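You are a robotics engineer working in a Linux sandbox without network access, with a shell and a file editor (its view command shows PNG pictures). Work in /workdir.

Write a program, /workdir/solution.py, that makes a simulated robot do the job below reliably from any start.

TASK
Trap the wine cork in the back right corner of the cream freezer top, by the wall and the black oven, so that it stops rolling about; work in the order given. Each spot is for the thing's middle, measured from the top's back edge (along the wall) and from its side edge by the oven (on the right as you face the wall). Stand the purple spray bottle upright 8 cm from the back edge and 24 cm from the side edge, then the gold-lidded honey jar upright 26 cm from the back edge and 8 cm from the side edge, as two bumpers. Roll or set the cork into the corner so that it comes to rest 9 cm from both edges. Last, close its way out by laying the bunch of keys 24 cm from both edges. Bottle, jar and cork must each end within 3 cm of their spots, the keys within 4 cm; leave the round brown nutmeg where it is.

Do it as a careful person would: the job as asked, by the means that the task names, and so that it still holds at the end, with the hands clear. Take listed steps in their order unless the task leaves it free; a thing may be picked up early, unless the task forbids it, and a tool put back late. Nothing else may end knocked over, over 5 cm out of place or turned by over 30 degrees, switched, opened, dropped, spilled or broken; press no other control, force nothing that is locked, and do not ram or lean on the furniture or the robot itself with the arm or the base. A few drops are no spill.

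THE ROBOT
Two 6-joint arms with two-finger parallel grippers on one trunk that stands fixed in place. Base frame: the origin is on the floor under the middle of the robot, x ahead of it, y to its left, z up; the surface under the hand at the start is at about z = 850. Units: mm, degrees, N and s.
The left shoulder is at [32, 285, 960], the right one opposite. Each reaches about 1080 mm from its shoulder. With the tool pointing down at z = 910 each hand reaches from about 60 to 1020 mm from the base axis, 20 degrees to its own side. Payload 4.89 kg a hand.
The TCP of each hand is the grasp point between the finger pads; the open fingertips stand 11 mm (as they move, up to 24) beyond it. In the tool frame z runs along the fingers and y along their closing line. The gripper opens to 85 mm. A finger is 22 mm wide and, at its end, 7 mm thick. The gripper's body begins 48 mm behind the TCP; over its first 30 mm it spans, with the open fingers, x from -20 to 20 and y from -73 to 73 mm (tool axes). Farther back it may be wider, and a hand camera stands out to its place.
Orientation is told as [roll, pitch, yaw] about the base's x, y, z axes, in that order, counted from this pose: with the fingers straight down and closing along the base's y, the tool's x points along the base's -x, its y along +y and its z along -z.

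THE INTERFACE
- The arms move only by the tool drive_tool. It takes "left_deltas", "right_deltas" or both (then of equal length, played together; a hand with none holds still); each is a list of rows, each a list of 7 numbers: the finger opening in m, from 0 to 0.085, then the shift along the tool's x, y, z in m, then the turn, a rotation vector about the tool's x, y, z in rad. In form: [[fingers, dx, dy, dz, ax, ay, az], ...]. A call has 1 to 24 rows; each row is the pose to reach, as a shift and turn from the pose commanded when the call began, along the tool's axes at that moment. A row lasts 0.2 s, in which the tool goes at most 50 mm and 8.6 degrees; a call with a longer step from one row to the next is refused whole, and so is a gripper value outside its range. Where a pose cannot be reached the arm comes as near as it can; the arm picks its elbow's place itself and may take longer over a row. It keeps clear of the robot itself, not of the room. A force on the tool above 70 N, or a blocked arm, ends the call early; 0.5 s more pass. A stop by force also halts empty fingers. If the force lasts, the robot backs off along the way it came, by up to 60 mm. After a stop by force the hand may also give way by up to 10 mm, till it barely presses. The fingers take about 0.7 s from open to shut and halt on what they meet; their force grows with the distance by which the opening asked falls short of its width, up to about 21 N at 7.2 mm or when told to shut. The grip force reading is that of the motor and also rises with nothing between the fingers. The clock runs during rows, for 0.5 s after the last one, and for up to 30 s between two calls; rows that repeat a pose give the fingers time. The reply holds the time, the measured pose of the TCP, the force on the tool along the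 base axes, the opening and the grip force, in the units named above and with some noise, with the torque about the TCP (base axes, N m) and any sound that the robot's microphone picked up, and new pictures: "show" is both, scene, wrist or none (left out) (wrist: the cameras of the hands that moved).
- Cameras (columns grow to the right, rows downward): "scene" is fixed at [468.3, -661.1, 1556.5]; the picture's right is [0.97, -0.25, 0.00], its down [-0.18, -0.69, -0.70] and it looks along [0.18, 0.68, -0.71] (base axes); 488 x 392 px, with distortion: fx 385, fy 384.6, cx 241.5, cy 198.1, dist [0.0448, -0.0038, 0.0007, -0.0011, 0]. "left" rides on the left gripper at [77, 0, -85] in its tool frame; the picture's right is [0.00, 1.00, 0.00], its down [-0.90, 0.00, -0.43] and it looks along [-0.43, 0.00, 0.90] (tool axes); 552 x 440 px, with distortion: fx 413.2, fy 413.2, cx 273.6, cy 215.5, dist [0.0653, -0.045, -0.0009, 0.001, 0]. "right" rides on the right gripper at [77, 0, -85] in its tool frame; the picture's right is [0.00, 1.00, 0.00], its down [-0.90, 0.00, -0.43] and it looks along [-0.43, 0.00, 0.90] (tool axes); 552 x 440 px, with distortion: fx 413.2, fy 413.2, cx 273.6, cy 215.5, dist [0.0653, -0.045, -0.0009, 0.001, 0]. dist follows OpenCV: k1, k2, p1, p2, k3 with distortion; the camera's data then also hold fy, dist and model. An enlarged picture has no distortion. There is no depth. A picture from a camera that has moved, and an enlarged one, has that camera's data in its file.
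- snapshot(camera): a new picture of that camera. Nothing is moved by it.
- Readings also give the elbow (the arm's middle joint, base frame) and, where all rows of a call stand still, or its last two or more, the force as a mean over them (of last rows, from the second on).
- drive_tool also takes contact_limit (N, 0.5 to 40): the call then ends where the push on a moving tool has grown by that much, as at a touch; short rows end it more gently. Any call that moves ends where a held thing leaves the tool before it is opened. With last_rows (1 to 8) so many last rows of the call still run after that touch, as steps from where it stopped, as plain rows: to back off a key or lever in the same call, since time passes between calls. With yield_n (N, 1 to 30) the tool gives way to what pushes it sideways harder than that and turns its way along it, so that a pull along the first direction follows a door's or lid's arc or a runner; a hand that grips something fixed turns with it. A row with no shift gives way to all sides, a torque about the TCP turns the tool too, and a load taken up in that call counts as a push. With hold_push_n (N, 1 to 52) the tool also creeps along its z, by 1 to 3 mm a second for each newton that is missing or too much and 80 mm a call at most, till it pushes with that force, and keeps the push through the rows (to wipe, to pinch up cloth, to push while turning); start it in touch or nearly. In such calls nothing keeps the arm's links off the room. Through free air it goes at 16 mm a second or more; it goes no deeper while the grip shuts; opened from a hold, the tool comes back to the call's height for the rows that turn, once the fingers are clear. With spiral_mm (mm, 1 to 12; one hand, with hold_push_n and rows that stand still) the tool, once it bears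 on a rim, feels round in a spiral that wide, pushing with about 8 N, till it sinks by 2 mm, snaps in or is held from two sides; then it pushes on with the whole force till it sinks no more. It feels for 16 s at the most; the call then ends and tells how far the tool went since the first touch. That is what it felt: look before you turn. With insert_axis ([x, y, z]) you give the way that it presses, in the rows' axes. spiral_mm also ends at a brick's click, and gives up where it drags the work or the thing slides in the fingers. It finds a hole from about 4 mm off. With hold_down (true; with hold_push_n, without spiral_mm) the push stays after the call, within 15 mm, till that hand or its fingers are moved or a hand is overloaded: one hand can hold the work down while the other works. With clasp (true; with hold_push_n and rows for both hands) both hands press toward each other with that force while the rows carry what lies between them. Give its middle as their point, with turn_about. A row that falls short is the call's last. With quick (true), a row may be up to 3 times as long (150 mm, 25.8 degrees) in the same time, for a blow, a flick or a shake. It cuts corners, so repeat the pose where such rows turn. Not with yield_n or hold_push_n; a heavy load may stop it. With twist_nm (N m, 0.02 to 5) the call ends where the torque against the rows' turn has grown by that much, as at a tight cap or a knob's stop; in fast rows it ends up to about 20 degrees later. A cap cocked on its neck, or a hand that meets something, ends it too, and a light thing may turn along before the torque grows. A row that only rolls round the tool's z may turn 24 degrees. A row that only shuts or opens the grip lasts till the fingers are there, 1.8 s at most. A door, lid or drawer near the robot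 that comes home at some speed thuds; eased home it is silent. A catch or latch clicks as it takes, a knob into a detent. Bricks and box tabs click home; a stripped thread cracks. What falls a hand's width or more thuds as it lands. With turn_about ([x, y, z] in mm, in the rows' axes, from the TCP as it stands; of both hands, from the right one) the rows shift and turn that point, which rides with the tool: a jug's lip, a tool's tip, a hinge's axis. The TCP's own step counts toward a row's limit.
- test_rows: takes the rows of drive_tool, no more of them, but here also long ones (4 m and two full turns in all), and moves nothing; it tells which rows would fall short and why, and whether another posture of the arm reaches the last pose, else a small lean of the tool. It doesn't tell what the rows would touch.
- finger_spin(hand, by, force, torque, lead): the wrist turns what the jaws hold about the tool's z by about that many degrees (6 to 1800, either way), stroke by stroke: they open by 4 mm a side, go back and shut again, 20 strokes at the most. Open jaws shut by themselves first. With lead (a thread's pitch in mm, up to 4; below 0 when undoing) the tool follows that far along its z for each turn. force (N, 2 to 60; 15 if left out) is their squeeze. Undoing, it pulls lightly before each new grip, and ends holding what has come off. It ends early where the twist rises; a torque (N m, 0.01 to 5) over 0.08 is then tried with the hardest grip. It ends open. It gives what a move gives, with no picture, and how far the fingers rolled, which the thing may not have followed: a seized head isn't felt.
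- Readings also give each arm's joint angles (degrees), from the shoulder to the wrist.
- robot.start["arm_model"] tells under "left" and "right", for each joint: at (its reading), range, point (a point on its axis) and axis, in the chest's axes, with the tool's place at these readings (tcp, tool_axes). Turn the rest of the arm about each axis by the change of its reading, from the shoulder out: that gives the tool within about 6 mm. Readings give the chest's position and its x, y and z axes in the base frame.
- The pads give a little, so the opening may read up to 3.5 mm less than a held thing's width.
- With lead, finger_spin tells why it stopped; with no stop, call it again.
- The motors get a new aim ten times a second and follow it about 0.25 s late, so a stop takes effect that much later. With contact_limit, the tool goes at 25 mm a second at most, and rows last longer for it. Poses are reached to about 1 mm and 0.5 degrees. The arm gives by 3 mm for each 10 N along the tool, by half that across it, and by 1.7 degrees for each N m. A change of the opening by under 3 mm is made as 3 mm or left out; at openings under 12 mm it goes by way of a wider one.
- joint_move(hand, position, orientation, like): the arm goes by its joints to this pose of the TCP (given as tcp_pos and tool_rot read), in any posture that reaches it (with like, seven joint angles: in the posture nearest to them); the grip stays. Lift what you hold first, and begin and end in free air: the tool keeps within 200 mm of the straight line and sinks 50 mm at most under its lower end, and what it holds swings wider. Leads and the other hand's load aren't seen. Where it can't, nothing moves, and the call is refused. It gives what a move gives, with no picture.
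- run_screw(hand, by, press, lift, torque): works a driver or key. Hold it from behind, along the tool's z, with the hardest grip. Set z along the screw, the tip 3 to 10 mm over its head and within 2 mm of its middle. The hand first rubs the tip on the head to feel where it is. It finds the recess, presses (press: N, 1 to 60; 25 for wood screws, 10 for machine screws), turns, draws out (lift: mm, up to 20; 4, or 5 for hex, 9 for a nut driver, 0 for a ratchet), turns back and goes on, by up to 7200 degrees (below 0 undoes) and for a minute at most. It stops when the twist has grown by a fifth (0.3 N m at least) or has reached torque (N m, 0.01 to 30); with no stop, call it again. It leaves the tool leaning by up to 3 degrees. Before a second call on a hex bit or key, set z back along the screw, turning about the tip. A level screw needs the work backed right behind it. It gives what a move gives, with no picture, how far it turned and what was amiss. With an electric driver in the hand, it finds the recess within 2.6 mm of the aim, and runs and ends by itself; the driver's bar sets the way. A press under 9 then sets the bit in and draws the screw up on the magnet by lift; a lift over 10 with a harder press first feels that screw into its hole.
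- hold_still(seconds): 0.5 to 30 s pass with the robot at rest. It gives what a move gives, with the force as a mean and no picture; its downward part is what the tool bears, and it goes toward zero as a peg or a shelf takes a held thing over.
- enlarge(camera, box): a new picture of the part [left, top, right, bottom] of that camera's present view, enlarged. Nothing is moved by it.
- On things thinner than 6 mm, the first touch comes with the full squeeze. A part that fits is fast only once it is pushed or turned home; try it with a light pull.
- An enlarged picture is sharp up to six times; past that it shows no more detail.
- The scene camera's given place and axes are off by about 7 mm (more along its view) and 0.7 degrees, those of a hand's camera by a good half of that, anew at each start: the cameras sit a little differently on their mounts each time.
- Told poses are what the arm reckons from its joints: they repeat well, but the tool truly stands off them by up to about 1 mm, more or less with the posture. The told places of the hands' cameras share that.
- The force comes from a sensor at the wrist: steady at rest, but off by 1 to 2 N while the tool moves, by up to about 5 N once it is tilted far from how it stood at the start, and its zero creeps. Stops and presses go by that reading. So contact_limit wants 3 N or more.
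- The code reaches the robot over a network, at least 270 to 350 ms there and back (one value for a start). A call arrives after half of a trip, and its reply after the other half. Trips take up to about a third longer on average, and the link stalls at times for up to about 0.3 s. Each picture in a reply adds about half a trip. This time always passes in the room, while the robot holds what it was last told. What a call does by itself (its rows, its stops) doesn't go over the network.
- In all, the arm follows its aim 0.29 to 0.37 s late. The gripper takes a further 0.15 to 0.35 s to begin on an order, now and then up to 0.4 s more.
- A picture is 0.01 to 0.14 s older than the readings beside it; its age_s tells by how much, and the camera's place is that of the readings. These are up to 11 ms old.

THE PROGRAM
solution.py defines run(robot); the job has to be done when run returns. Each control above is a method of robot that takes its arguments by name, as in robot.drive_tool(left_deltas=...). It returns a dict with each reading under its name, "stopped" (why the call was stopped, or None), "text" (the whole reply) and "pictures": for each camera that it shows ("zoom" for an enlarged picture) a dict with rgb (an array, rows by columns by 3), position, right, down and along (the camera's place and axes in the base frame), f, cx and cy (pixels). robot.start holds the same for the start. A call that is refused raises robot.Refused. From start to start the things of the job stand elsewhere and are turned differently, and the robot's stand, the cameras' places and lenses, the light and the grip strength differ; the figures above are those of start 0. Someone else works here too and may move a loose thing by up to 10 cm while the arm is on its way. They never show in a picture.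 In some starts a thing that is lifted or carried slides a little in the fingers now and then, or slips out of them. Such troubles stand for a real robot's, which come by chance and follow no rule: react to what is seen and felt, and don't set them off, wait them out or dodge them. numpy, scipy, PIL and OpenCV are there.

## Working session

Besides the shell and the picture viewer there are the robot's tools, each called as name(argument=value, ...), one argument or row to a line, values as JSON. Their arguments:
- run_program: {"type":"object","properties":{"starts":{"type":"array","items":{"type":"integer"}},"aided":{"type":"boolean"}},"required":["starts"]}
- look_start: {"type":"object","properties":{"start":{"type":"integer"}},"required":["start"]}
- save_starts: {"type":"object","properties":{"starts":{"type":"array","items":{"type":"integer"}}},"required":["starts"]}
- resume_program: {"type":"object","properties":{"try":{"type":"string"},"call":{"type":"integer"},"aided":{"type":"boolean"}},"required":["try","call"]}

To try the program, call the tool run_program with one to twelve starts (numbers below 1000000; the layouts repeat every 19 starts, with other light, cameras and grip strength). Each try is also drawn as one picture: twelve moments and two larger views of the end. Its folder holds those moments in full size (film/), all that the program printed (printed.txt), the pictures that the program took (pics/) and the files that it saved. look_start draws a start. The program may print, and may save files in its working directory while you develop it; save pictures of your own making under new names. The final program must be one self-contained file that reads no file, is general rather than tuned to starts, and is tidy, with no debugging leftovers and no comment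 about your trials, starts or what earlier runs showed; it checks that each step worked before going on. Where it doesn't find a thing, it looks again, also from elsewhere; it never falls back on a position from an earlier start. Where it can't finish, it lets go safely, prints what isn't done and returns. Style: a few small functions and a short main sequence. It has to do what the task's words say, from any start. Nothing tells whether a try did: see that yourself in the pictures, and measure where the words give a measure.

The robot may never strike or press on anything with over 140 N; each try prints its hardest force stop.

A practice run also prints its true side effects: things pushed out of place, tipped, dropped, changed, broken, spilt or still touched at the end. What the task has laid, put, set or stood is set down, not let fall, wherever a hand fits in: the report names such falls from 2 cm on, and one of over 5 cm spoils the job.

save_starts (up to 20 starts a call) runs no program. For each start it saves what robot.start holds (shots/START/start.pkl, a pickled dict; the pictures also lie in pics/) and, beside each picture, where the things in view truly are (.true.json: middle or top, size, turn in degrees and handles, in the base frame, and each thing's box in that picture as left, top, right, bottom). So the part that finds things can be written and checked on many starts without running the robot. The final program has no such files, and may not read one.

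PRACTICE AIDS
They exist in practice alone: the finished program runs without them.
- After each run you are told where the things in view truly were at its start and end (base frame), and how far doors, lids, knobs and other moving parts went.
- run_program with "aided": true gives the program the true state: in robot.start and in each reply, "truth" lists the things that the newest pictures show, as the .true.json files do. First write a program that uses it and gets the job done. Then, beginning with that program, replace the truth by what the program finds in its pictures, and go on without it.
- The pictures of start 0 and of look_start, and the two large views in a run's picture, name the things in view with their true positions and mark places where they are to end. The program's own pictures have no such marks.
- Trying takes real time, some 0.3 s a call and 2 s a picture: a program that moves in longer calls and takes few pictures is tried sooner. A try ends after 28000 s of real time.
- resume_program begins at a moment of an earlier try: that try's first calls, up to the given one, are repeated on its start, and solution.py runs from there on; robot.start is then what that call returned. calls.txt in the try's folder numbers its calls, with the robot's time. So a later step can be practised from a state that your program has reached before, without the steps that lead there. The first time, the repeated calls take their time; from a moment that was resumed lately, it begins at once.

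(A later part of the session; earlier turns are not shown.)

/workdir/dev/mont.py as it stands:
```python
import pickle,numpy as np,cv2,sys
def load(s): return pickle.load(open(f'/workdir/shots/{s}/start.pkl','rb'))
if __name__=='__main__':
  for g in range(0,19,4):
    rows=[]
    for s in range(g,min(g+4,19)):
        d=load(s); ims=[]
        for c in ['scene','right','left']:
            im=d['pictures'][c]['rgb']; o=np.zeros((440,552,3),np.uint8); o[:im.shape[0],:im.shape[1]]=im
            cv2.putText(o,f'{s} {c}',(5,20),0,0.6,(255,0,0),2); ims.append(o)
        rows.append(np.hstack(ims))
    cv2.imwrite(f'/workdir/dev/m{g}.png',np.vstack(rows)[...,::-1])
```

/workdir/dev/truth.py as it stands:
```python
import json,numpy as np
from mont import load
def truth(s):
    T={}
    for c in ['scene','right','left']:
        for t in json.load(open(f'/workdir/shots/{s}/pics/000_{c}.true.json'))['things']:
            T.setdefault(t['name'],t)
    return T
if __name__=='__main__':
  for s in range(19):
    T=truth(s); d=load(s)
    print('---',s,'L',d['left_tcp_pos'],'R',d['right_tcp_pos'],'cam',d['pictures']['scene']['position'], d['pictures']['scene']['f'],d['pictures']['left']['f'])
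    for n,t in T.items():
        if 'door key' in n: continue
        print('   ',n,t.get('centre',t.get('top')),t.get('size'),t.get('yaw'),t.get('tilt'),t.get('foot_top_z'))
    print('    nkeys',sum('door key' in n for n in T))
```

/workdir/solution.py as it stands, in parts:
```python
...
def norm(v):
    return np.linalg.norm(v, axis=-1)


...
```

run_program(
  starts=[512,513,514,515,516,517,518,519,520,521,522,523],
)

```text
start 512: the program ran to its end; ended at 341 s after 118 calls; force stops 0; side effects: none; picture: runs/025_start512/film.png
truly, at the start (base frame, mm): spray bottle middle [770.0, 66.0, 943.0], turned 65.0 degrees; freezer top top [661.0, -39.0, 850.0], turned -135.0 degrees; honey jar middle [523.0, -156.0, 900.0], turned -45.0 degrees; cork middle [751.0, -163.0, 860.0], turned -148.0 degrees; key bunch middle [590.0, 234.0, 856.0], turned -81.0 degrees; nutmeg middle [644.0, -247.0, 858.0], turned -135.0 degrees; eighth door key middle [565.0, 193.0, 855.0], turned to 0.0 degrees (shut -14.0, open 14.0); seventh door key middle [562.0, 200.0, 851.0], turned to 0.0 degrees (shut -14.0, open 14.0); third door key middle [623.0, 221.0, 858.0], turned to -0.0 degrees (shut -14.0, open 14.0); fifth door key middle [595.0, 177.0, 855.0], turned to 0.0 degrees (shut -14.0, open 14.0); sixth door key middle [606.0, 180.0, 858.0], turned to 0.0 degrees (shut -14.0, open 14.0); fourth door key middle [602.0, 178.0, 851.0], turned to 0.0 degrees (shut -14.0, open 14.0); second door key middle [628.0, 205.0, 855.0], turned to -0.0 degrees (shut -14.0, open 14.0); first door key middle [627.0, 215.0, 851.0], turned to 0.0 degrees (shut -14.0, open 14.0); spray trigger middle [757.0, 39.0, 991.0], turned to -0.0 degrees (shut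 0.0, open 20.0)
truly, at the end (base frame, mm): spray bottle middle [836.0, 84.0, 943.0], turned 35.0 degrees; freezer top top [661.0, -39.0, 850.0], turned -135.0 degrees; honey jar middle [825.0, -155.0, 900.0], turned -41.0 degrees; cork middle [938.0, -28.0, 860.0], turned -145.0 degrees; key bunch middle [723.0, -14.0, 856.0], turned -75.0 degrees; nutmeg middle [644.0, -247.0, 858.0], turned -135.0 degrees
truly, parts that move: eighth door key turns from -14 (shut) to 14 (open) degrees: 0 at the start, -0.1 to 0 on the way, -0.1 at the end; seventh door key turns from -14 (shut) to 14 (open) degrees: 0 at the start, -0.2 to 0 on the way, -0.1 at the end; third door key turns from -14 (shut) to 14 (open) degrees: -0 at the start, -0 to -0 on the way, -0 at the end; fifth door key turns from -14 (shut) to 14 (open) degrees: 0 at the start, -0.1 to 0 on the way, -0.1 at the end; sixth door key turns from -14 (shut) to 14 (open) degrees: 0 at the start, -0.1 to 0 on the way, -0.1 at the end; fourth door key turns from -14 (shut) to 14 (open) degrees: 0 at the start, -0.2 to 0 on the way, -0.2 at the end; second door key turns from -14 (shut) to 14 (open) degrees: -0 at the start, -0.1 to -0 on the way, -0.1 at the end; first door key turns from -14 (shut) to 14 (open) degrees: 0 at the start, -0.1 to 0 on the way, -0.1 at the end

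start 513: the program ran to its end; ended at 450 s after 156 calls; force stops 0; side effects: none; picture: runs/025_start513/film.png
truly, at the start (base frame, mm): spray bottle middle [830.0, -195.0, 943.0], turned -38.0 degrees; freezer top top [661.0, -39.0, 850.0], turned -135.0 degrees; honey jar middle [553.0, -182.0, 900.0], turned -147.0 degrees; cork middle [692.0, -106.0, 860.0], turned 2.0 degrees; key bunch middle [755.0, 177.0, 856.0], turned -99.0 degrees; spray trigger middle [806.0, -177.0, 991.0], turned to -0.0 degrees (shut 0.0, open 20.0); nutmeg middle [704.0, -244.0, 858.0], turned -135.0 degrees; eighth door key middle [719.0, 146.0, 855.0], turned to 0.0 degrees (shut -14.0, open 14.0); seventh door key middle [718.0, 153.0, 851.0], turned to 0.0 degrees (shut -14.0, open 14.0); fifth door key middle [742.0, 121.0, 855.0], turned to 0.0 degrees (shut -14.0, open 14.0); sixth door key middle [754.0, 120.0, 858.0], turned to 0.0 degrees (shut -14.0, open 14.0); fourth door key middle [749.0, 120.0, 851.0], turned to 0.0 degrees (shut -14.0, open 14.0); third door key middle [783.0, 154.0, 858.0], turned to -0.0 degrees (shut -14.0, open 14.0); second door key middle [782.0, 138.0, 855.0], turned to -0.0 degrees (shut -14.0, open 14.0); first door key middle [784.0, 147.0, 851.0], turned to 0.0 degrees (shut -14.0, open 14.0)
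truly, at the end (base frame, mm): spray bottle middle [836.0, 85.0, 943.0], turned 5.0 degrees; freezer top top [661.0, -39.0, 850.0], turned -135.0 degrees; honey jar middle [824.0, -157.0, 900.0], turned -144.0 degrees; cork middle [937.0, -31.0, 860.0], turned 15.0 degrees; key bunch middle [739.0, -25.0, 856.0], turned -165.0 degrees
truly, parts that move: spray trigger turns from 0 (shut) to 20 (open) degrees: -0 at the start, -0 to -0 on the way, -0 at the end; eighth door key turns from -14 (shut) to 14 (open) degrees: 0 at the start, -1.5 to 0 on the way, -1.5 at the end; seventh door key turns from -14 (shut) to 14 (open) degrees: 0 at the start, -0.1 to 7.2 on the way, 6.8 at the end; fifth door key turns from -14 (shut) to 14 (open) degrees: 0 at the start, -1.4 to 0 on the way, -1.4 at the end; sixth door key turns from -14 (shut) to 14 (open) degrees: 0 at the start, -0.2 to 0.4 on the way, 0.2 at the end; fourth door key turns from -14 (shut) to 14 (open) degrees: 0 at the start, -0.3 to 14 on the way, 13.4 at the end; third door key turns from -14 (shut) to 14 (open) degrees: -0 at the start, -2.7 to -0 on the way, -2.7 at the end; second door key turns from -14 (shut) to 14 (open) degrees: -0 at the start, -0.2 to 0.7 on the way, 0.5 at the end
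Looking again: the right arm stopped: stopped in row 3 (right hand): the held thing left the tool; the commanded pose is now the measured one.
Looking again: the left arm stopped: stopped in row 13 (left hand): the held thing left the tool; the commanded pose is now the measured one.

start 514: the program ran to its end; ended at 505 s after 182 calls; force stops 0; side effects: none; picture: runs/025_start514/film.png
truly, at the start (base frame, mm): spray bottle middle [765.0, 89.0, 943.0], turned -26.0 degrees; freezer top top [661.0, -39.0, 850.0], turned -135.0 degrees; honey jar middle [442.0, -149.0, 900.0], turned 11.0 degrees; cork middle [561.0, -301.0, 860.0], turned -79.0 degrees; key bunch middle [680.0, 162.0, 856.0], turned -102.0 degrees; spray trigger middle [739.0, 102.0, 991.0], turned to -0.0 degrees (shut 0.0, open 20.0); eighth door key middle [641.0, 133.0, 855.0], turned to 0.0 degrees (shut -14.0, open 14.0); seventh door key middle [641.0, 140.0, 851.0], turned to 0.0 degrees (shut -14.0, open 14.0); fifth door key middle [663.0, 107.0, 855.0], turned to 0.0 degrees (shut -14.0, open 14.0); sixth door key middle [675.0, 105.0, 858.0], turned to 0.0 degrees (shut -14.0, open 14.0); fourth door key middle [670.0, 105.0, 851.0], turned to 0.0 degrees (shut -14.0, open 14.0); third door key middle [706.0, 137.0, 858.0], turned to -0.0 degrees (shut -14.0, open 14.0); second door key middle [704.0, 122.0, 855.0], turned to -0.0 degrees (shut -14.0, open 14.0); first door key middle [707.0, 131.0, 851.0], turned to 0.0 degrees (shut -14.0, open 14.0); nutmeg middle [628.0, -320.0, 858.0], turned -135.0 degrees
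truly, at the end (base frame, mm): spray bottle middle [838.0, 88.0, 943.0], turned 15.0 degrees; freezer top top [661.0, -39.0, 850.0], turned -135.0 degrees; honey jar middle [828.0, -154.0, 900.0], turned 19.0 degrees; cork middle [940.0, -27.0, 860.0], turned -155.0 degrees; key bunch middle [732.0, -14.0, 856.0], turned -105.0 degrees; nutmeg middle [628.0, -320.0, 858.0], turned -135.0 degrees
truly, parts that move: spray trigger turns from 0 (shut) to 20 (open) degrees: -0 at the start, -0 to -0 on the way, -0 at the end; eighth door key turns from -14 (shut) to 14 (open) degrees: 0 at the start, -0.1 to 0 on the way, -0.1 at the end; seventh door key turns from -14 (shut) to 14 (open) degrees: 0 at the start, -0.4 to 0 on the way, -0.4 at the end; fifth door key turns from -14 (shut) to 14 (open) degrees: 0 at the start, -0.1 to 0 on the way, -0.1 at the end; sixth door key turns from -14 (shut) to 14 (open) degrees: 0 at the start, -0.1 to 0 on the way, -0.1 at the end; fourth door key turns from -14 (shut) to 14 (open) degrees: 0 at the start, -0.5 to 0 on the way, -0.5 at the end; third door key turns from -14 (shut) to 14 (open) degrees: -0 at the start, -0 to -0 on the way, 0 at the end; second door key turns from -14 (shut) to 14 (open) degrees: -0 at the start, -0.1 to -0 on the way, -0.1 at the end
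Looking again: the jar is no longer where it was.
Looking again: the right arm stopped: stopped in row 3 (right hand): the force on the tool changed by as much as was asked; the commanded pose now lies on the row's line, as far along as the tool got.
Looking again: the right arm stopped: stopped in row 7 (right hand): the held thing left the tool; the commanded pose is now the measured one.
Looking again: the cork is not properly in the fingers.

start 515: the program ran to its end; ended at 353 s after 121 calls; force stops 0; side effects: none; picture: runs/025_start515/film.png
truly, at the start (base frame, mm): spray bottle middle [757.0, 14.0, 943.0], turned -144.0 degrees; freezer top top [697.0, -74.0, 850.0], turned -135.0 degrees; honey jar middle [542.0, -77.0, 900.0], turned 126.0 degrees; cork middle [651.0, -132.0, 860.0], turned 30.0 degrees; key bunch middle [643.0, 222.0, 856.0], turned -110.0 degrees; eighth door key middle [601.0, 198.0, 855.0], turned to 0.0 degrees (shut -14.0, open 14.0); seventh door key middle [602.0, 205.0, 851.0], turned to 0.0 degrees (shut -14.0, open 14.0); sixth door key middle [631.0, 167.0, 858.0], turned to 0.0 degrees (shut -14.0, open 14.0); fifth door key middle [620.0, 169.0, 855.0], turned to 0.0 degrees (shut -14.0, open 14.0); fourth door key middle [626.0, 167.0, 851.0], turned to 0.0 degrees (shut -14.0, open 14.0); nutmeg middle [678.0, -341.0, 858.0], turned -135.0 degrees; third door key middle [666.0, 194.0, 858.0], turned to -0.0 degrees (shut -14.0, open 14.0); second door key middle [662.0, 179.0, 855.0], turned to -0.0 degrees (shut -14.0, open 14.0); first door key middle [666.0, 187.0, 851.0], turned to 0.0 degrees (shut -14.0, open 14.0); spray trigger middle [780.0, 31.0, 991.0], turned to -0.0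 degrees (shut 0.0, open 20.0)
truly, at the end (base frame, mm): spray bottle middle [877.0, 51.0, 943.0], turned -165.0 degrees; freezer top top [697.0, -74.0, 850.0], turned -135.0 degrees; honey jar middle [862.0, -192.0, 900.0], turned 127.0 degrees; cork middle [975.0, -64.0, 860.0], turned 15.0 degrees; key bunch middle [768.0, -48.0, 856.0], turned -105.0 degrees; nutmeg middle [678.0, -341.0, 858.0], turned -135.0 degrees
truly, parts that move: eighth door key turns from -14 (shut) to 14 (open) degrees: 0 at the start, -0.1 to 0 on the way, -0.1 at the end; seventh door key turns from -14 (shut) to 14 (open) degrees: 0 at the start, -0.2 to 0 on the way, -0.2 at the end; sixth door key turns from -14 (shut) to 14 (open) degrees: 0 at the start, -0.2 to 0 on the way, -0.2 at the end; fifth door key turns from -14 (shut) to 14 (open) degrees: 0 at the start, -0.2 to 0 on the way, -0.2 at the end; fourth door key turns from -14 (shut) to 14 (open) degrees: 0 at the start, -0.3 to 0 on the way, -0.3 at the end; third door key turns from -14 (shut) to 14 (open) degrees: -0 at the start, -0 to -0 on the way, -0 at the end; second door key turns from -14 (shut) to 14 (open) degrees: -0 at the start, -0.2 to -0 on the way, -0.2 at the end; first door key turns from -14 (shut) to 14 (open) degrees: 0 at the start, -0.2 to 0 on the way, -0.2 at the end

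start 516: the program ran to its end; ended at 381 s after 134 calls; force stops 0; side effects: none; picture: runs/025_start516/film.png
truly, at the start (base frame, mm): spray bottle middle [946.0, 1.0, 943.0], turned 31.0 degrees; freezer top top [661.0, -39.0, 850.0], turned -135.0 degrees; honey jar middle [545.0, 15.0, 900.0], turned 16.0 degrees; cork middle [595.0, -353.0, 860.0], turned -62.0 degrees; key bunch middle [734.0, 136.0, 856.0], turned -67.0 degrees; seventh door key middle [715.0, 96.0, 851.0], turned to 0.0 degrees (shut -14.0, open 14.0); eighth door key middle [719.0, 90.0, 855.0], turned to 0.0 degrees (shut -14.0, open 14.0); third door key middle [769.0, 131.0, 858.0], turned to -0.0 degrees (shut -14.0, open 14.0); fifth door key middle [752.0, 81.0, 855.0], turned to 0.0 degrees (shut -14.0, open 14.0); sixth door key middle [762.0, 87.0, 858.0], turned to 0.0 degrees (shut -14.0, open 14.0); fourth door key middle [759.0, 84.0, 851.0], turned to 0.0 degrees (shut -14.0, open 14.0); first door key middle [774.0, 126.0, 851.0], turned to 0.0 degrees (shut -14.0, open 14.0); second door key middle [777.0, 117.0, 855.0], turned to -0.0 degrees (shut -14.0, open 14.0); nutmeg middle [718.0, -230.0, 858.0], turned -135.0 degrees
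truly, at the end (base frame, mm): spray bottle middle [839.0, 85.0, 943.0], turned 26.0 degrees; freezer top top [661.0, -39.0, 850.0], turned -135.0 degrees; honey jar middle [828.0, -157.0, 900.0], turned 12.0 degrees; cork middle [938.0, -27.0, 860.0], turned 25.0 degrees; key bunch middle [722.0, -16.0, 856.0], turned -65.0 degrees
truly, parts that move: seventh door key turns from -14 (shut) to 14 (open) degrees: 0 at the start, -0.4 to 0 on the way, -0.4 at the end; eighth door key turns from -14 (shut) to 14 (open) degrees: 0 at the start, 0 to 0 on the way, -0 at the end; third door key turns from -14 (shut) to 14 (open) degrees: -0 at the start, -0 to -0 on the way, -0 at the end; fifth door key turns from -14 (shut) to 14 (open) degrees: 0 at the start, -0.1 to 0 on the way, -0.1 at the end; sixth door key turns from -14 (shut) to 14 (open) degrees: 0 at the start, -0.1 to 0 on the way, -0.1 at the end; fourth door key turns from -14 (shut) to 14 (open) degrees: 0 at the start, -0.8 to 0 on the way, -0.8 at the end; first door key turns from -14 (shut) to 14 (open) degrees: 0 at the start, -0.4 to 0 on the way, -0.4 at the end; second door key turns from -14 (shut) to 14 (open) degrees: -0 at the start, -0 to -0 on the way, -0 at the end
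Looking again: the right arm stopped: stopped in row 12 (right hand): the force on the tool changed by as much as was asked; the commanded pose now lies on the row's line, as far along as the tool got.

start 517: the program ran to its end; ended at 361 s after 123 calls; force stops 0; side effects: none; picture: runs/025_start517/film.png
truly, at the start (base frame, mm): spray bottle middle [970.0, -78.0, 943.0], turned 53.0 degrees; freezer top top [697.0, -3.0, 850.0], turned -135.0 degrees; honey jar middle [419.0, -82.0, 900.0], turned -29.0 degrees; cork middle [583.0, -8.0, 860.0], turned -118.0 degrees; key bunch middle [563.0, 192.0, 856.0], turned -91.0 degrees; nutmeg middle [671.0, -276.0, 858.0], turned -135.0 degrees; eighth door key middle [531.0, 156.0, 855.0], turned to 0.0 degrees (shut -14.0, open 14.0); sixth door key middle [570.0, 136.0, 858.0], turned to 0.0 degrees (shut -14.0, open 14.0); seventh door key middle [529.0, 163.0, 851.0], turned to 0.0 degrees (shut -14.0, open 14.0); third door key middle [594.0, 173.0, 858.0], turned to -0.0 degrees (shut -14.0, open 14.0); fifth door key middle [558.0, 135.0, 855.0], turned to 0.0 degrees (shut -14.0, open 14.0); second door key middle [595.0, 157.0, 855.0], turned to -0.0 degrees (shut -14.0, open 14.0); fourth door key middle [565.0, 135.0, 851.0], turned to 0.0 degrees (shut -14.0, open 14.0); first door key middle [596.0, 167.0, 851.0], turned to 0.0 degrees (shut -14.0, open 14.0); spray trigger middle [952.0, -102.0, 991.0], turned to -0.0 degrees (shut 0.0, open 20.0); dishwasher power button middle [714.0, -505.0, 768.0], slid to -0.0 (shut 0.0, open 3.0)
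truly, at the end (base frame, mm): spray bottle middle [872.0, 119.0, 943.0], turned 15.0 degrees; freezer top top [697.0, -3.0, 850.0], turned -135.0 degrees; honey jar middle [863.0, -119.0, 900.0], turned -31.0 degrees; cork middle [976.0, 7.0, 860.0], turned -145.0 degrees; key bunch middle [761.0, 22.0, 856.0], turned -85.0 degrees; nutmeg middle [671.0, -276.0, 858.0], turned -135.0 degrees
truly, parts that move: eighth door key turns from -14 (shut) to 14 (open) degrees: 0 at the start, -0.2 to 0 on the way, -0.2 at the end; sixth door key turns from -14 (shut) to 14 (open) degrees: 0 at the start, -0.2 to 0 on the way, -0.2 at the end; seventh door key turns from -14 (shut) to 14 (open) degrees: 0 at the start, -0.8 to 0 on the way, -0.8 at the end; third door key turns from -14 (shut) to 14 (open) degrees: -0 at the start, -0.1 to -0 on the way, -0.1 at the end; fifth door key turns from -14 (shut) to 14 (open) degrees: 0 at the start, -0.2 to 0 on the way, -0.2 at the end; second door key turns from -14 (shut) to 14 (open) degrees: -0 at the start, -0.2 to -0 on the way, -0.2 at the end; fourth door key turns from -14 (shut) to 14 (open) degrees: 0 at the start, -1 to 0 on the way, -0.9 at the end; first door key turns from -14 (shut) to 14 (open) degrees: 0 at the start, 0 to 0 on the way, -0 at the end

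start 518: the program ran to its end; ended at 521 s after 184 calls; force stops 0; side effects: none; picture: runs/025_start518/film.png
truly, at the start (base frame, mm): spray bottle middle [973.0, -13.0, 943.0], turned -97.0 degrees; freezer top top [732.0, -39.0, 850.0], turned -135.0 degrees; honey jar middle [585.0, -112.0, 900.0], turned -118.0 degrees; cork middle [643.0, 64.0, 860.0], turned -138.0 degrees; key bunch middle [774.0, 171.0, 856.0], turned -82.0 degrees; nutmeg middle [786.0, -233.0, 858.0], turned -135.0 degrees; seventh door key middle [745.0, 137.0, 851.0], turned to 0.0 degrees (shut -14.0, open 14.0); eighth door key middle [748.0, 131.0, 855.0], turned to 0.0 degrees (shut -14.0, open 14.0); fifth door key middle [778.0, 114.0, 855.0], turned to 0.0 degrees (shut -14.0, open 14.0); sixth door key middle [789.0, 117.0, 858.0], turned to 0.0 degrees (shut -14.0, open 14.0); fourth door key middle [784.0, 115.0, 851.0], turned to 0.0 degrees (shut -14.0, open 14.0); third door key middle [807.0, 157.0, 858.0], turned to -0.0 degrees (shut -14.0, open 14.0); first door key middle [810.0, 152.0, 851.0], turned to 0.0 degrees (shut -14.0, open 14.0); second door key middle [811.0, 142.0, 855.0], turned to -0.0 degrees (shut -14.0, open 14.0)
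truly, at the end (base frame, mm): spray bottle middle [909.0, 85.0, 943.0], turned -126.0 degrees; freezer top top [732.0, -39.0, 850.0], turned -135.0 degrees; honey jar middle [894.0, -155.0, 900.0], turned -119.0 degrees; cork middle [1007.0, -30.0, 860.0], turned -165.0 degrees; key bunch middle [795.0, -17.0, 856.0], turned -85.0 degrees
truly, parts that move: seventh door key turns from -14 (shut) to 14 (open) degrees: 0 at the start, -0.2 to 0 on the way, -0.2 at the end; eighth door key turns from -14 (shut) to 14 (open) degrees: 0 at the start, -0.2 to 0 on the way, -0.2 at the end; fifth door key turns from -14 (shut) to 14 (open) degrees: 0 at the start, -0.2 to 0 on the way, -0.2 at the end; sixth door key turns from -14 (shut) to 14 (open) degrees: 0 at the start, -0.2 to 0 on the way, -0.2 at the end; fourth door key turns from -14 (shut) to 14 (open) degrees: 0 at the start, -1.3 to 0 on the way, -1.3 at the end; third door key turns from -14 (shut) to 14 (open) degrees: -0 at the start, -0 to -0 on the way, -0 at the end; first door key turns from -14 (shut) to 14 (open) degrees: 0 at the start, -0.3 to 0 on the way, -0.3 at the end; second door key turns from -14 (shut) to 14 (open) degrees: -0 at the start, -0.2 to -0 on the way, -0.2 at the end
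Looking again: the right arm stopped: stopped in row 3 (right hand): the held thing left the tool; the commanded pose is now the measured one.
Looking again: the jar is not properly in the fingers.
Looking again: the left arm stopped: stopped in row 3 (left hand): the held thing left the tool; the commanded pose is now the measured one.

start 519: the program ran to its end; ended at 343 s after 117 calls; force stops 0; side effects: none; picture: runs/025_start519/film.png
truly, at the start (base frame, mm): spray bottle middle [810.0, -214.0, 943.0], turned -56.0 degrees; freezer top top [661.0, -39.0, 850.0], turned -135.0 degrees; honey jar middle [482.0, 20.0, 900.0], turned -55.0 degrees; cork middle [693.0, -105.0, 860.0], turned -164.0 degrees; key bunch middle [647.0, 272.0, 856.0], turned -67.0 degrees; spray trigger middle [794.0, -190.0, 991.0], turned to -0.0 degrees (shut 0.0, open 20.0); nutmeg middle [621.0, -326.0, 858.0], turned -135.0 degrees; eighth door key middle [632.0, 227.0, 855.0], turned to 0.0 degrees (shut -14.0, open 14.0); seventh door key middle [628.0, 232.0, 851.0], turned to 0.0 degrees (shut -14.0, open 14.0); fifth door key middle [665.0, 218.0, 855.0], turned to 0.0 degrees (shut -14.0, open 14.0); sixth door key middle [675.0, 223.0, 858.0], turned to 0.0 degrees (shut -14.0, open 14.0); fourth door key middle [671.0, 220.0, 851.0], turned to 0.0 degrees (shut -14.0, open 14.0); third door key middle [682.0, 267.0, 858.0], turned to -0.0 degrees (shut -14.0, open 14.0); second door key middle [690.0, 253.0, 855.0], turned to -0.0 degrees (shut -14.0, open 14.0); first door key middle [687.0, 262.0, 851.0], turned to 0.0 degrees (shut -14.0, open 14.0); oven door middle [975.0, -520.0, 1052.0], turned to 0.0 degrees (shut 0.0, open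 88.0)
truly, at the end (base frame, mm): spray bottle middle [840.0, 86.0, 943.0], turned 5.0 degrees; freezer top top [661.0, -39.0, 850.0], turned -135.0 degrees; honey jar middle [829.0, -154.0, 900.0], turned -53.0 degrees; cork middle [940.0, -26.0, 860.0], turned -155.0 degrees; key bunch middle [722.0, -14.0, 856.0], turned -65.0 degrees; nutmeg middle [621.0, -326.0, 858.0], turned -135.0 degrees
truly, parts that move: spray trigger turns from 0 (shut) to 20 (open) degrees: -0 at the start, -0 to -0 on the way, -0 at the end; eighth door key turns from -14 (shut) to 14 (open) degrees: 0 at the start, -0.2 to 0 on the way, -0.2 at the end; seventh door key turns from -14 (shut) to 14 (open) degrees: 0 at the start, -0.5 to 0 on the way, -0.5 at the end; fifth door key turns from -14 (shut) to 14 (open) degrees: 0 at the start, -0.2 to 0 on the way, -0.2 at the end; sixth door key turns from -14 (shut) to 14 (open) degrees: 0 at the start, -0.2 to 0 on the way, -0.2 at the end; fourth door key turns from -14 (shut) to 14 (open) degrees: 0 at the start, -1.2 to 0 on the way, -1.2 at the end; third door key turns from -14 (shut) to 14 (open) degrees: -0 at the start, -0.1 to -0 on the way, -0.1 at the end; second door key turns from -14 (shut) to 14 (open) degrees: -0 at the start, -0.2 to -0 on the way, -0.2 at the end

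start 520: the program ran to its end; ended at 363 s after 121 calls; force stops 0; side effects: none; picture: runs/025_start520/film.png
truly, at the start (base frame, mm): spray bottle middle [989.0, -10.0, 943.0], turned 9.0 degrees; freezer top top [661.0, -39.0, 850.0], turned -135.0 degrees; honey jar middle [407.0, -54.0, 900.0], turned -16.0 degrees; cork middle [653.0, -139.0, 860.0], turned -53.0 degrees; key bunch middle [585.0, 174.0, 856.0], turned -107.0 degrees; eighth door key middle [544.0, 149.0, 855.0], turned to 0.0 degrees (shut -14.0, open 14.0); seventh door key middle [544.0, 156.0, 851.0], turned to 0.0 degrees (shut -14.0, open 14.0); sixth door key middle [575.0, 119.0, 858.0], turned to 0.0 degrees (shut -14.0, open 14.0); fifth door key middle [564.0, 121.0, 855.0], turned to 0.0 degrees (shut -14.0, open 14.0); third door key middle [609.0, 148.0, 858.0], turned to -0.0 degrees (shut -14.0, open 14.0); fourth door key middle [570.0, 119.0, 851.0], turned to 0.0 degrees (shut -14.0, open 14.0); second door key middle [606.0, 133.0, 855.0], turned to -0.0 degrees (shut -14.0, open 14.0); first door key middle [609.0, 141.0, 851.0], turned to 0.0 degrees (shut -14.0, open 14.0); nutmeg middle [632.0, -315.0, 858.0], turned -135.0 degrees
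truly, at the end (base frame, mm): spray bottle middle [837.0, 86.0, 943.0], turned 5.0 degrees; freezer top top [661.0, -39.0, 850.0], turned -135.0 degrees; honey jar middle [826.0, -155.0, 900.0], turned -19.0 degrees; cork middle [937.0, -29.0, 860.0], turned 15.0 degrees; key bunch middle [730.0, -13.0, 856.0], turned -105.0 degrees; nutmeg middle [632.0, -315.0, 858.0], turned -135.0 degrees
truly, parts that move: eighth door key turns from -14 (shut) to 14 (open) degrees: 0 at the start, 0 to 0 on the way, -0 at the end; seventh door key turns from -14 (shut) to 14 (open) degrees: 0 at the start, -0.1 to 0 on the way, -0.1 at the end; sixth door key turns from -14 (shut) to 14 (open) degrees: 0 at the start, 0 to 0 on the way, -0 at the end; fifth door key turns from -14 (shut) to 14 (open) degrees: 0 at the start, 0 to 0 on the way, -0 at the end; third door key turns from -14 (shut) to 14 (open) degrees: -0 at the start, -0 to -0 on the way, -0 at the end; fourth door key turns from -14 (shut) to 14 (open) degrees: 0 at the start, -0.4 to 0 on the way, -0.3 at the end; second door key turns from -14 (shut) to 14 (open) degrees: -0 at the start, -0 to -0 on the way, -0 at the end; first door key turns from -14 (shut) to 14 (open) degrees: 0 at the start, -0.1 to 0.1 on the way, 0.1 at the end

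start 521: the program ran to its end; ended at 338 s after 118 calls; force stops 0; side effects: none; picture: runs/025_start521/film.png
truly, at the start (base frame, mm): spray bottle middle [847.0, -57.0, 943.0], turned 113.0 degrees; freezer top top [661.0, -39.0, 850.0], turned -135.0 degrees; honey jar middle [617.0, -127.0, 900.0], turned 1.0 degrees; cork middle [537.0, -39.0, 860.0], turned -42.0 degrees; key bunch middle [507.0, 122.0, 856.0], turned -94.0 degrees; nutmeg middle [643.0, -305.0, 858.0], turned -135.0 degrees; third door key middle [537.0, 102.0, 858.0], turned to -0.0 degrees (shut -14.0, open 14.0); first door key middle [539.0, 95.0, 851.0], turned to 0.0 degrees (shut -14.0, open 14.0); second door key middle [537.0, 86.0, 855.0], turned to -0.0 degrees (shut -14.0, open 14.0); seventh door key middle [472.0, 94.0, 851.0], turned to 0.0 degrees (shut -14.0, open 14.0); eighth door key middle [474.0, 88.0, 855.0], turned to 0.0 degrees (shut -14.0, open 14.0); sixth door key middle [511.0, 65.0, 858.0], turned to 0.0 degrees (shut -14.0, open 14.0); fifth door key middle [499.0, 65.0, 855.0], turned to 0.0 degrees (shut -14.0, open 14.0); fourth door key middle [506.0, 64.0, 851.0], turned to 0.0 degrees (shut -14.0, open 14.0); spray trigger middle [858.0, -84.0, 991.0], turned to -0.0 degrees (shut 0.0, open 20.0)
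truly, at the end (base frame, mm): spray bottle middle [844.0, 83.0, 943.0], turned 165.0 degrees; freezer top top [661.0, -39.0, 850.0], turned -135.0 degrees; honey jar middle [827.0, -155.0, 900.0], turned 0.0 degrees; cork middle [939.0, -28.0, 860.0], turned 25.0 degrees; key bunch middle [729.0, -14.0, 856.0], turned -95.0 degrees; nutmeg middle [643.0, -305.0, 858.0], turned -135.0 degrees
truly, parts that move: third door key turns from -14 (shut) to 14 (open) degrees: -0 at the start, -0 to -0 on the way, 0 at the end; first door key turns from -14 (shut) to 14 (open) degrees: 0 at the start, -0.1 to 0.5 on the way, 0.5 at the end; second door key turns from -14 (shut) to 14 (open) degrees: -0 at the start, -0 to -0 on the way, 0 at the end; seventh door key turns from -14 (shut) to 14 (open) degrees: 0 at the start, -0.1 to 0 on the way, -0.1 at the end; eighth door key turns from -14 (shut) to 14 (open) degrees: 0 at the start, 0 to 0 on the way, 0 at the end; sixth door key turns from -14 (shut) to 14 (open) degrees: 0 at the start, 0 to 0 on the way, 0 at the end; fifth door key turns from -14 (shut) to 14 (open) degrees: 0 at the start, 0 to 0 on the way, 0 at the end; fourth door key turns from -14 (shut) to 14 (open) degrees: 0 at the start, -0.2 to 0 on the way, -0.1 at the end

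start 522: the program ran to its end; ended at 392 s after 137 calls; force stops 0; side effects: none; picture: runs/025_start522/film.png
truly, at the start (base frame, mm): spray bottle middle [796.0, -97.0, 943.0], turned -49.0 degrees; freezer top top [661.0, -110.0, 850.0], turned -135.0 degrees; honey jar middle [392.0, -114.0, 900.0], turned -67.0 degrees; cork middle [596.0, -182.0, 860.0], turned -135.0 degrees; key bunch middle [642.0, 127.0, 856.0], turned -94.0 degrees; nutmeg middle [616.0, -403.0, 858.0], turned -135.0 degrees; eighth door key middle [608.0, 94.0, 855.0], turned to 0.0 degrees (shut -14.0, open 14.0); seventh door key middle [606.0, 100.0, 851.0], turned to 0.0 degrees (shut -14.0, open 14.0); fifth door key middle [633.0, 71.0, 855.0], turned to 0.0 degrees (shut -14.0, open 14.0); sixth door key middle [645.0, 71.0, 858.0], turned to 0.0 degrees (shut -14.0, open 14.0); third door key middle [671.0, 107.0, 858.0], turned to -0.0 degrees (shut -14.0, open 14.0); fourth door key middle [640.0, 70.0, 851.0], turned to 0.0 degrees (shut -14.0, open 14.0); second door key middle [671.0, 91.0, 855.0], turned to -0.0 degrees (shut -14.0, open 14.0); first door key middle [673.0, 101.0, 851.0], turned to 0.0 degrees (shut -14.0, open 14.0)
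truly, at the end (base frame, mm): spray bottle middle [834.0, 17.0, 943.0], turned -15.0 degrees; freezer top top [661.0, -110.0, 850.0], turned -135.0 degrees; honey jar middle [826.0, -225.0, 900.0], turned -67.0 degrees; cork middle [937.0, -98.0, 860.0], turned -155.0 degrees; key bunch middle [729.0, -83.0, 856.0], turned -105.0 degrees; nutmeg middle [616.0, -403.0, 858.0], turned -135.0 degrees
truly, parts that move: eighth door key turns from -14 (shut) to 14 (open) degrees: 0 at the start, -1.8 to 0 on the way, -1.7 at the end; seventh door key turns from -14 (shut) to 14 (open) degrees: 0 at the start, -0.3 to 9.4 on the way, 9.3 at the end; fifth door key turns from -14 (shut) to 14 (open) degrees: 0 at the start, -1.2 to 0 on the way, -1.2 at the end; sixth door key turns from -14 (shut) to 14 (open) degrees: 0 at the start, 0 to 1.9 on the way, 1.7 at the end; third door key turns from -14 (shut) to 14 (open) degrees: -0 at the start, -1.9 to -0 on the way, -1.9 at the end; fourth door key turns from -14 (shut) to 14 (open) degrees: 0 at the start, -0.3 to 14 on the way, 13.7 at the end; second door key turns from -14 (shut) to 14 (open) degrees: -0 at the start, -0 to 1.2 on the way, 1.1 at the end; first door key turns from -14 (shut) to 14 (open) degrees: 0 at the start, -0.2 to 11.4 on the way, 11.4 at the end
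Looking again: the left arm stopped: stopped in row 3 (left hand): the held thing left the tool; the commanded pose is now the measured one.

start 523: the program ran to its end; ended at 444 s after 155 calls; force stops 0; side effects: none; picture: runs/025_start523/film.png
truly, at the start (base frame, mm): spray bottle middle [843.0, -184.0, 943.0], turned -119.0 degrees; freezer top top [732.0, -39.0, 850.0], turned -135.0 degrees; honey jar middle [557.0, 81.0, 900.0], turned 31.0 degrees; cork middle [660.0, -249.0, 860.0], turned -42.0 degrees; key bunch middle [623.0, 191.0, 856.0], turned -90.0 degrees; nutmeg middle [724.0, -294.0, 858.0], turned -135.0 degrees; eighth door key middle [592.0, 155.0, 855.0], turned to 0.0 degrees (shut -14.0, open 14.0); seventh door key middle [590.0, 162.0, 851.0], turned to 0.0 degrees (shut -14.0, open 14.0); fifth door key middle [619.0, 134.0, 855.0], turned to 0.0 degrees (shut -14.0, open 14.0); sixth door key middle [630.0, 135.0, 858.0], turned to 0.0 degrees (shut -14.0, open 14.0); third door key middle [654.0, 173.0, 858.0], turned to -0.0 degrees (shut -14.0, open 14.0); fourth door key middle [626.0, 134.0, 851.0], turned to 0.0 degrees (shut -14.0, open 14.0); second door key middle [655.0, 158.0, 855.0], turned to -0.0 degrees (shut -14.0, open 14.0); first door key middle [656.0, 167.0, 851.0], turned to 0.0 degrees (shut -14.0, open 14.0); dishwasher power button middle [750.0, -540.0, 768.0], slid to -0.0 (shut 0.0, open 3.0)
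truly, at the end (base frame, mm): spray bottle middle [911.0, 88.0, 943.0], turned -125.0 degrees; freezer top top [732.0, -39.0, 850.0], turned -135.0 degrees; honey jar middle [898.0, -155.0, 900.0], turned 35.0 degrees; cork middle [1012.0, -28.0, 861.0], turned 15.0 degrees; key bunch middle [796.0, -14.0, 856.0], turned -85.0 degrees
truly, parts that move: eighth door key turns from -14 (shut) to 14 (open) degrees: 0 at the start, 0 to 0 on the way, -0 at the end; seventh door key turns from -14 (shut) to 14 (open) degrees: 0 at the start, -0.4 to 0 on the way, -0.4 at the end; fifth door key turns from -14 (shut) to 14 (open) degrees: 0 at the start, 0 to 0 on the way, 0 at the end; sixth door key turns from -14 (shut) to 14 (open) degrees: 0 at the start, 0 to 0 on the way, -0 at the end; third door key turns from -14 (shut) to 14 (open) degrees: -0 at the start, -0 to -0 on the way, -0 at the end; fourth door key turns from -14 (shut) to 14 (open) degrees: 0 at the start, -0.4 to 0 on the way, -0.4 at the end; second door key turns from -14 (shut) to 14 (open) degrees: -0 at the start, -0 to -0 on the way, 0 at the end; first door key turns from -14 (shut) to 14 (open) degrees: 0 at the start, -0.1 to 0.2 on the way, 0.1 at the end
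Looking again: the right arm stopped: stopped in row 8 (right hand): the force on the tool changed by as much as was asked; the commanded pose now lies on the row's line, as far along as the tool got.
Looking again: the right arm stopped: stopped in row 16 (right hand): the force on the tool changed by as much as was asked; the commanded pose now lies on the row's line, as far along as the tool got.
Looking again: the cork is no longer where it was.
```

```bash
cd /workdir; md5sum solution.py dev/final_v3.py; grep -n "DEV\|log(\|open(\|pickle\|truth" solution.py; python3 - <<'E'
import numpy as np
G=np.array([[841,92],[827,-148],[940,-21],[728,-21]])
E={512:((661,-39),(836,84),(825,-155),(938,-28),(723,-14)),
513:((661,-39),(836,85),(824,-157),(937,-31),(739,-25)),
514:((661,-39),(838,88),(828,-154),(940,-27),(732,-14)),
515:((697,-74),(877,51),(862,-192),(975,-64),(768,-48)),
516:((661,-39),(839,85),(828,-157),(938,-27),(722,-16)),
517:((697,-3),(872,119),(863,-119),(976,7),(761,22)),
518:((732,-39),(909,85),(894,-155),(1007,-30),(795,-17)),
519:((661,-39),(840,86),(829,-154),(940,-26),(722,-14)),
520:((661,-39),(837,86),(826,-155),(937,-29),(730,-13)),
521:((661,-39),(844,83),(827,-155),(939,-28),(729,-14)),
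522:((661,-110),(834,17),(826,-225),(937,-98),(729,-83)),
523:((732,-39),(911,88),(898,-155),(1012,-28),(796,-14))}
for s,(c,*p) in E.items(): print(s,np.round(np.linalg.norm(np.array(p)-G-np.array(c)+[661,-39],axis=1)))
E
for d in runs/02[345]_*; do echo "$d left:$(grep -c 'left the tool' $d/printed.txt) touch:$(grep -c 'force on the tool changed' $d/printed.txt) moved:$(grep -c 'no longer where' $d/printed.txt) badgrip:$(grep -c 'not properly\|did not come off' $d/printed.txt) stopped:$(grep -c '^Stopped\|not parked' $d/printed.txt)"; done; ls runs/025_start523 runs/025_start523/film; head -5 runs/025_start523/calls.txt | cut -c1-200
```

```text
bb672c85cdec7ba118cd9ff29cc4a173  solution.py
bb672c85cdec7ba118cd9ff29cc4a173  dev/final_v3.py
130:        r, g, b = np.log(cv2.GaussianBlur(picture["rgb"].astype(np.float32), (0, 0), 0.8) + 4).transpose(2, 0, 1)
512 [9. 7. 7. 9.]
513 [ 9.  9. 10. 12.]
514 [5. 6. 6. 8.]
515 [6. 9. 8. 9.]
516 [7. 9. 6. 8.]
517 [10.  7.  8.  8.]
518 [ 8.  8. 10.  6.]
519 [6. 6. 5. 9.]
520 [7. 7. 9. 8.]
521 [9. 7. 7. 7.]
522 [8. 6. 7. 9.]
523 [4. 7. 7. 8.]
runs/023_start238 left:0 touch:0 moved:0 badgrip:0 stopped:0
runs/023_start329 left:0 touch:0 moved:1 badgrip:0 stopped:0
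runs/023_start348 left:1 touch:1 moved:0 badgrip:0 stopped:0
runs/024_start500 left:0 touch:0 moved:0 badgrip:0 stopped:0
runs/024_start501 left:0 touch:0 moved:0 badgrip:0 stopped:0
runs/024_start502 left:0 touch:0 moved:0 badgrip:0 stopped:0
runs/024_start503 left:0 touch:0 moved:0 badgrip:0 stopped:0
runs/024_start504 left:0 touch:0 moved:0 badgrip:0 stopped:0
runs/024_start505 left:0 touch:1 moved:0 badgrip:0 stopped:0
runs/024_start506 left:1 touch:0 moved:0 badgrip:0 stopped:0
runs/024_start507 left:1 touch:1 moved:0 badgrip:1 stopped:0
runs/024_start508 left:1 touch:0 moved:0 badgrip:0 stopped:0
runs/024_start509 left:0 touch:0 moved:0 badgrip:0 stopped:0
runs/024_start510 left:3 touch:1 moved:1 badgrip:0 stopped:0
runs/024_start511 left:0 touch:0 moved:1 badgrip:0 stopped:0
runs/025_start512 left:0 touch:0 moved:0 badgrip:0 stopped:0
runs/025_start513 left:2 touch:0 moved:0 badgrip:0 stopped:0
runs/025_start514 left:1 touch:1 moved:1 badgrip:1 stopped:0
runs/025_start515 left:0 touch:0 moved:0 badgrip:0 stopped:0
runs/025_start516 left:0 touch:1 moved:0 badgrip:0 stopped:0
runs/025_start517 left:0 touch:0 moved:0 badgrip:0 stopped:0
runs/025_start518 left:2 touch:0 moved:0 badgrip:1 stopped:0
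runs/025_start519 left:0 touch:0 moved:0 badgrip:0 stopped:0
runs/025_start520 left:0 touch:0 moved:0 badgrip:0 stopped:0
runs/025_start521 left:0 touch:0 moved:0 badgrip:0 stopped:0
runs/025_start522 left:1 touch:0 moved:0 badgrip:0 stopped:0
runs/025_start523 left:0 touch:2 moved:1 badgrip:0 stopped:0
runs/025_start523:
calls.txt
film
film.png
pics
printed.txt
solution.py

runs/025_start523/film:
00_0s.png
01_20s.png
02_53s.png
03_93s.png
04_111s.png
05_134s.png
06_178s.png
07_213s.png
08_256s.png
09_304s.png
10_388s.png
11_444s.png
1 2.1 s drive_tool
2 2.4 s snapshot
3 5.1 s drive_tool
4 8.1 s drive_tool
5 8.4 s snapshot
```

View /workdir/runs/025_start523/film.png

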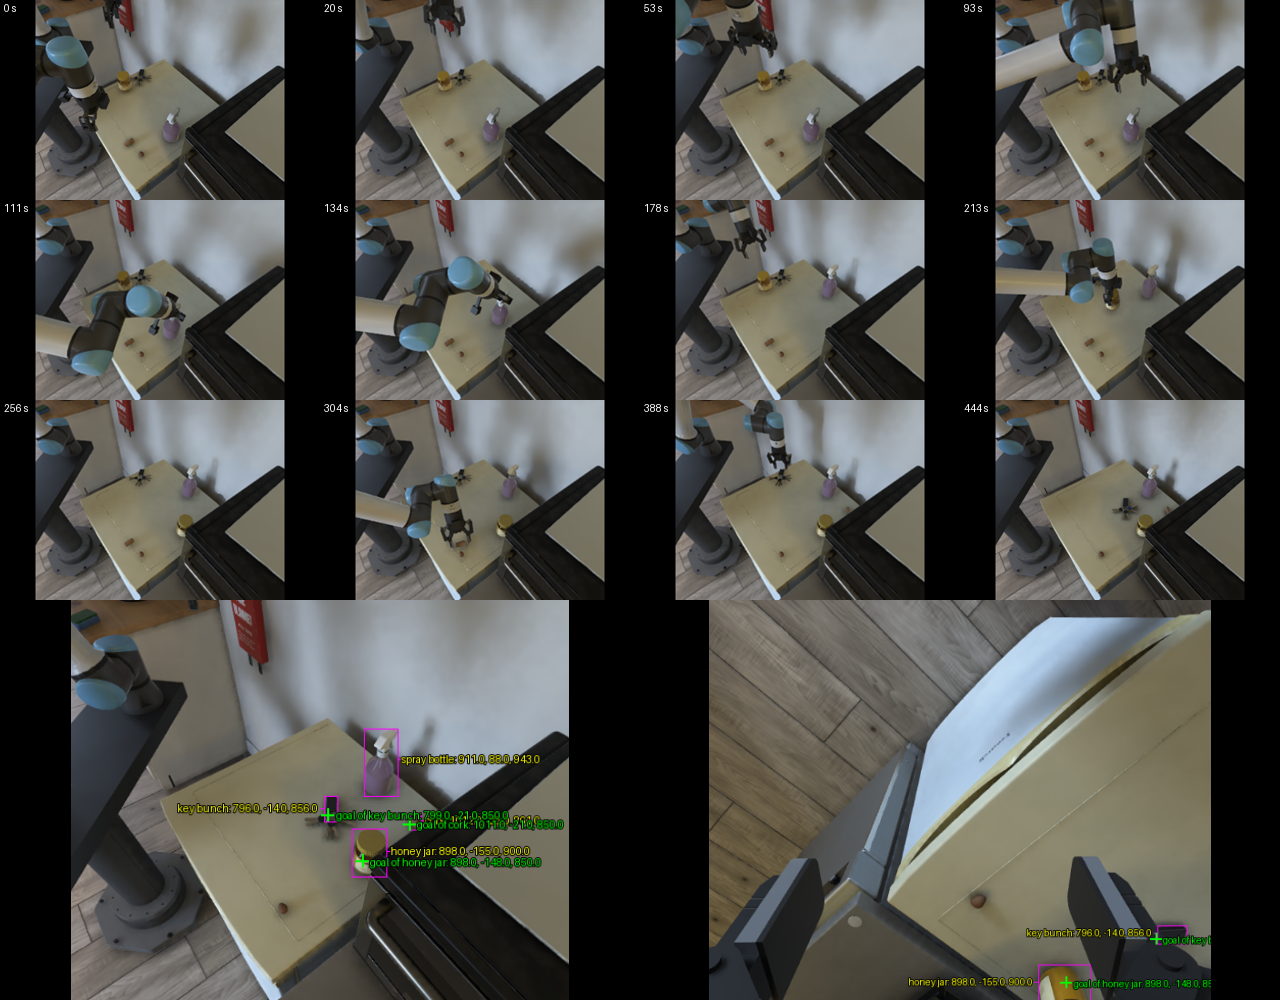

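```bash
cd /workdir/dev; cat > /tmp/nut.py <<'E'
import json,sys,glob,numpy as np,cv2
sys.path.insert(0,'/workdir/dev')
from truth import truth
cols=[]
for run in sys.argv[1:]:
    s=int(run.split('start')[1]); P=np.array(truth(s%19)['nutmeg']['centre'],float)
    fs=sorted(glob.glob(f'/workdir/runs/{run}/film/*.png'))
    js=glob.glob(f'/workdir/runs/{run}/pics/*scene.json')
    if not js: print(run,'no scene json', sorted(glob.glob(f'/workdir/runs/{run}/pics/*'))[:3]); continue
    d=json.load(open(sorted(js)[0])); K=np.array([[d['f'],0,d['cx']],[0,d['fy'],d['cy']],[0,0,1]])
    R=np.array([d['right'],d['down'],d['along']])
    u,v=cv2.projectPoints(((P-d['position'])@R.T)[None],np.zeros(3),np.zeros(3),K,np.array(d['dist']))[0][0,0]
    col=[]
    for f in (fs[1],fs[-1]):
        im=cv2.imread(f); c=cv2.resize(cv2.getRectSubPix(im,(40,40),(float(u),float(v))),(160,160),interpolation=cv2.INTER_CUBIC)
        cv2.line(c,(80,0),(80,160),(0,255,0)); cv2.line(c,(0,80),(160,80),(0,255,0)); cv2.putText(c,str(s),(3,14),0,0.5,(0,0,255),2); col.append(c)
    cols.append(np.vstack(col))
if cols: cv2.imwrite('/workdir/dev/a.png',np.hstack(cols)); print('ok',len(cols))
E
python3 /tmp/nut.py 023_start238 024_start504 024_start505 024_start508 024_start509 024_start510 024_start511 025_start513 025_start516 025_start518 025_start523
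```

```text
ok 11
```

View /workdir/dev/a.png

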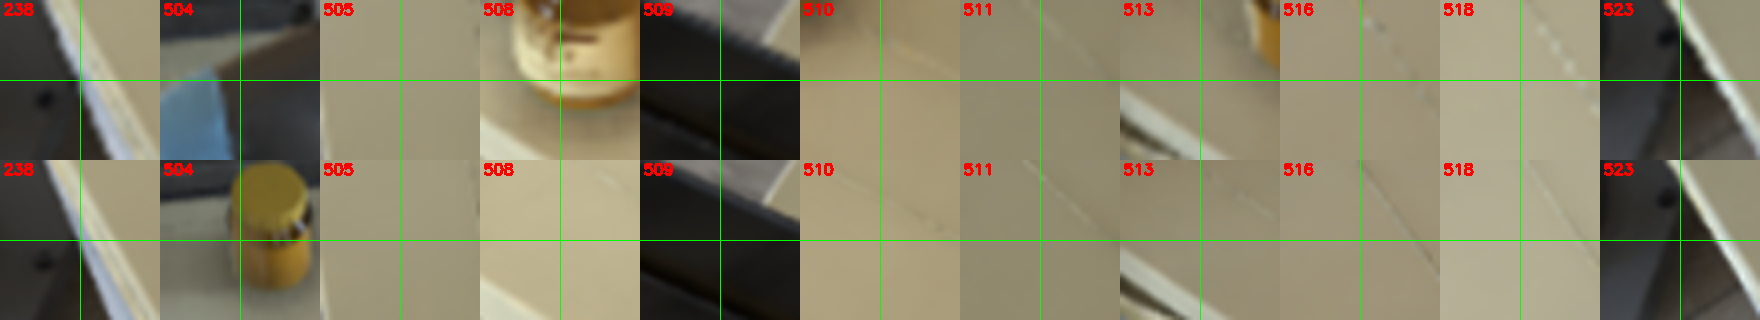

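```bash
cd /workdir/dev; python3 -c "
import cv2,glob
print(cv2.imread('/workdir/runs/025_start523/film/11_444s.png').shape, cv2.imread(sorted(glob.glob('/workdir/runs/025_start523/pics/*scene.png'))[0]).shape)"
sed -i 's|im=cv2.imread(f); c=|im=cv2.resize(cv2.imread(f),cv2.imread(sorted(js)[0][:-5]+".png").shape[1::-1],interpolation=cv2.INTER_AREA); c=|' /tmp/nut.py
python3 /tmp/nut.py 023_start238 024_start504 024_start505 024_start508 024_start509 024_start510 024_start511 025_start513 025_start516 025_start518 025_start523
```

```text
(400, 640, 3) (392, 488, 3)
ok 11
```

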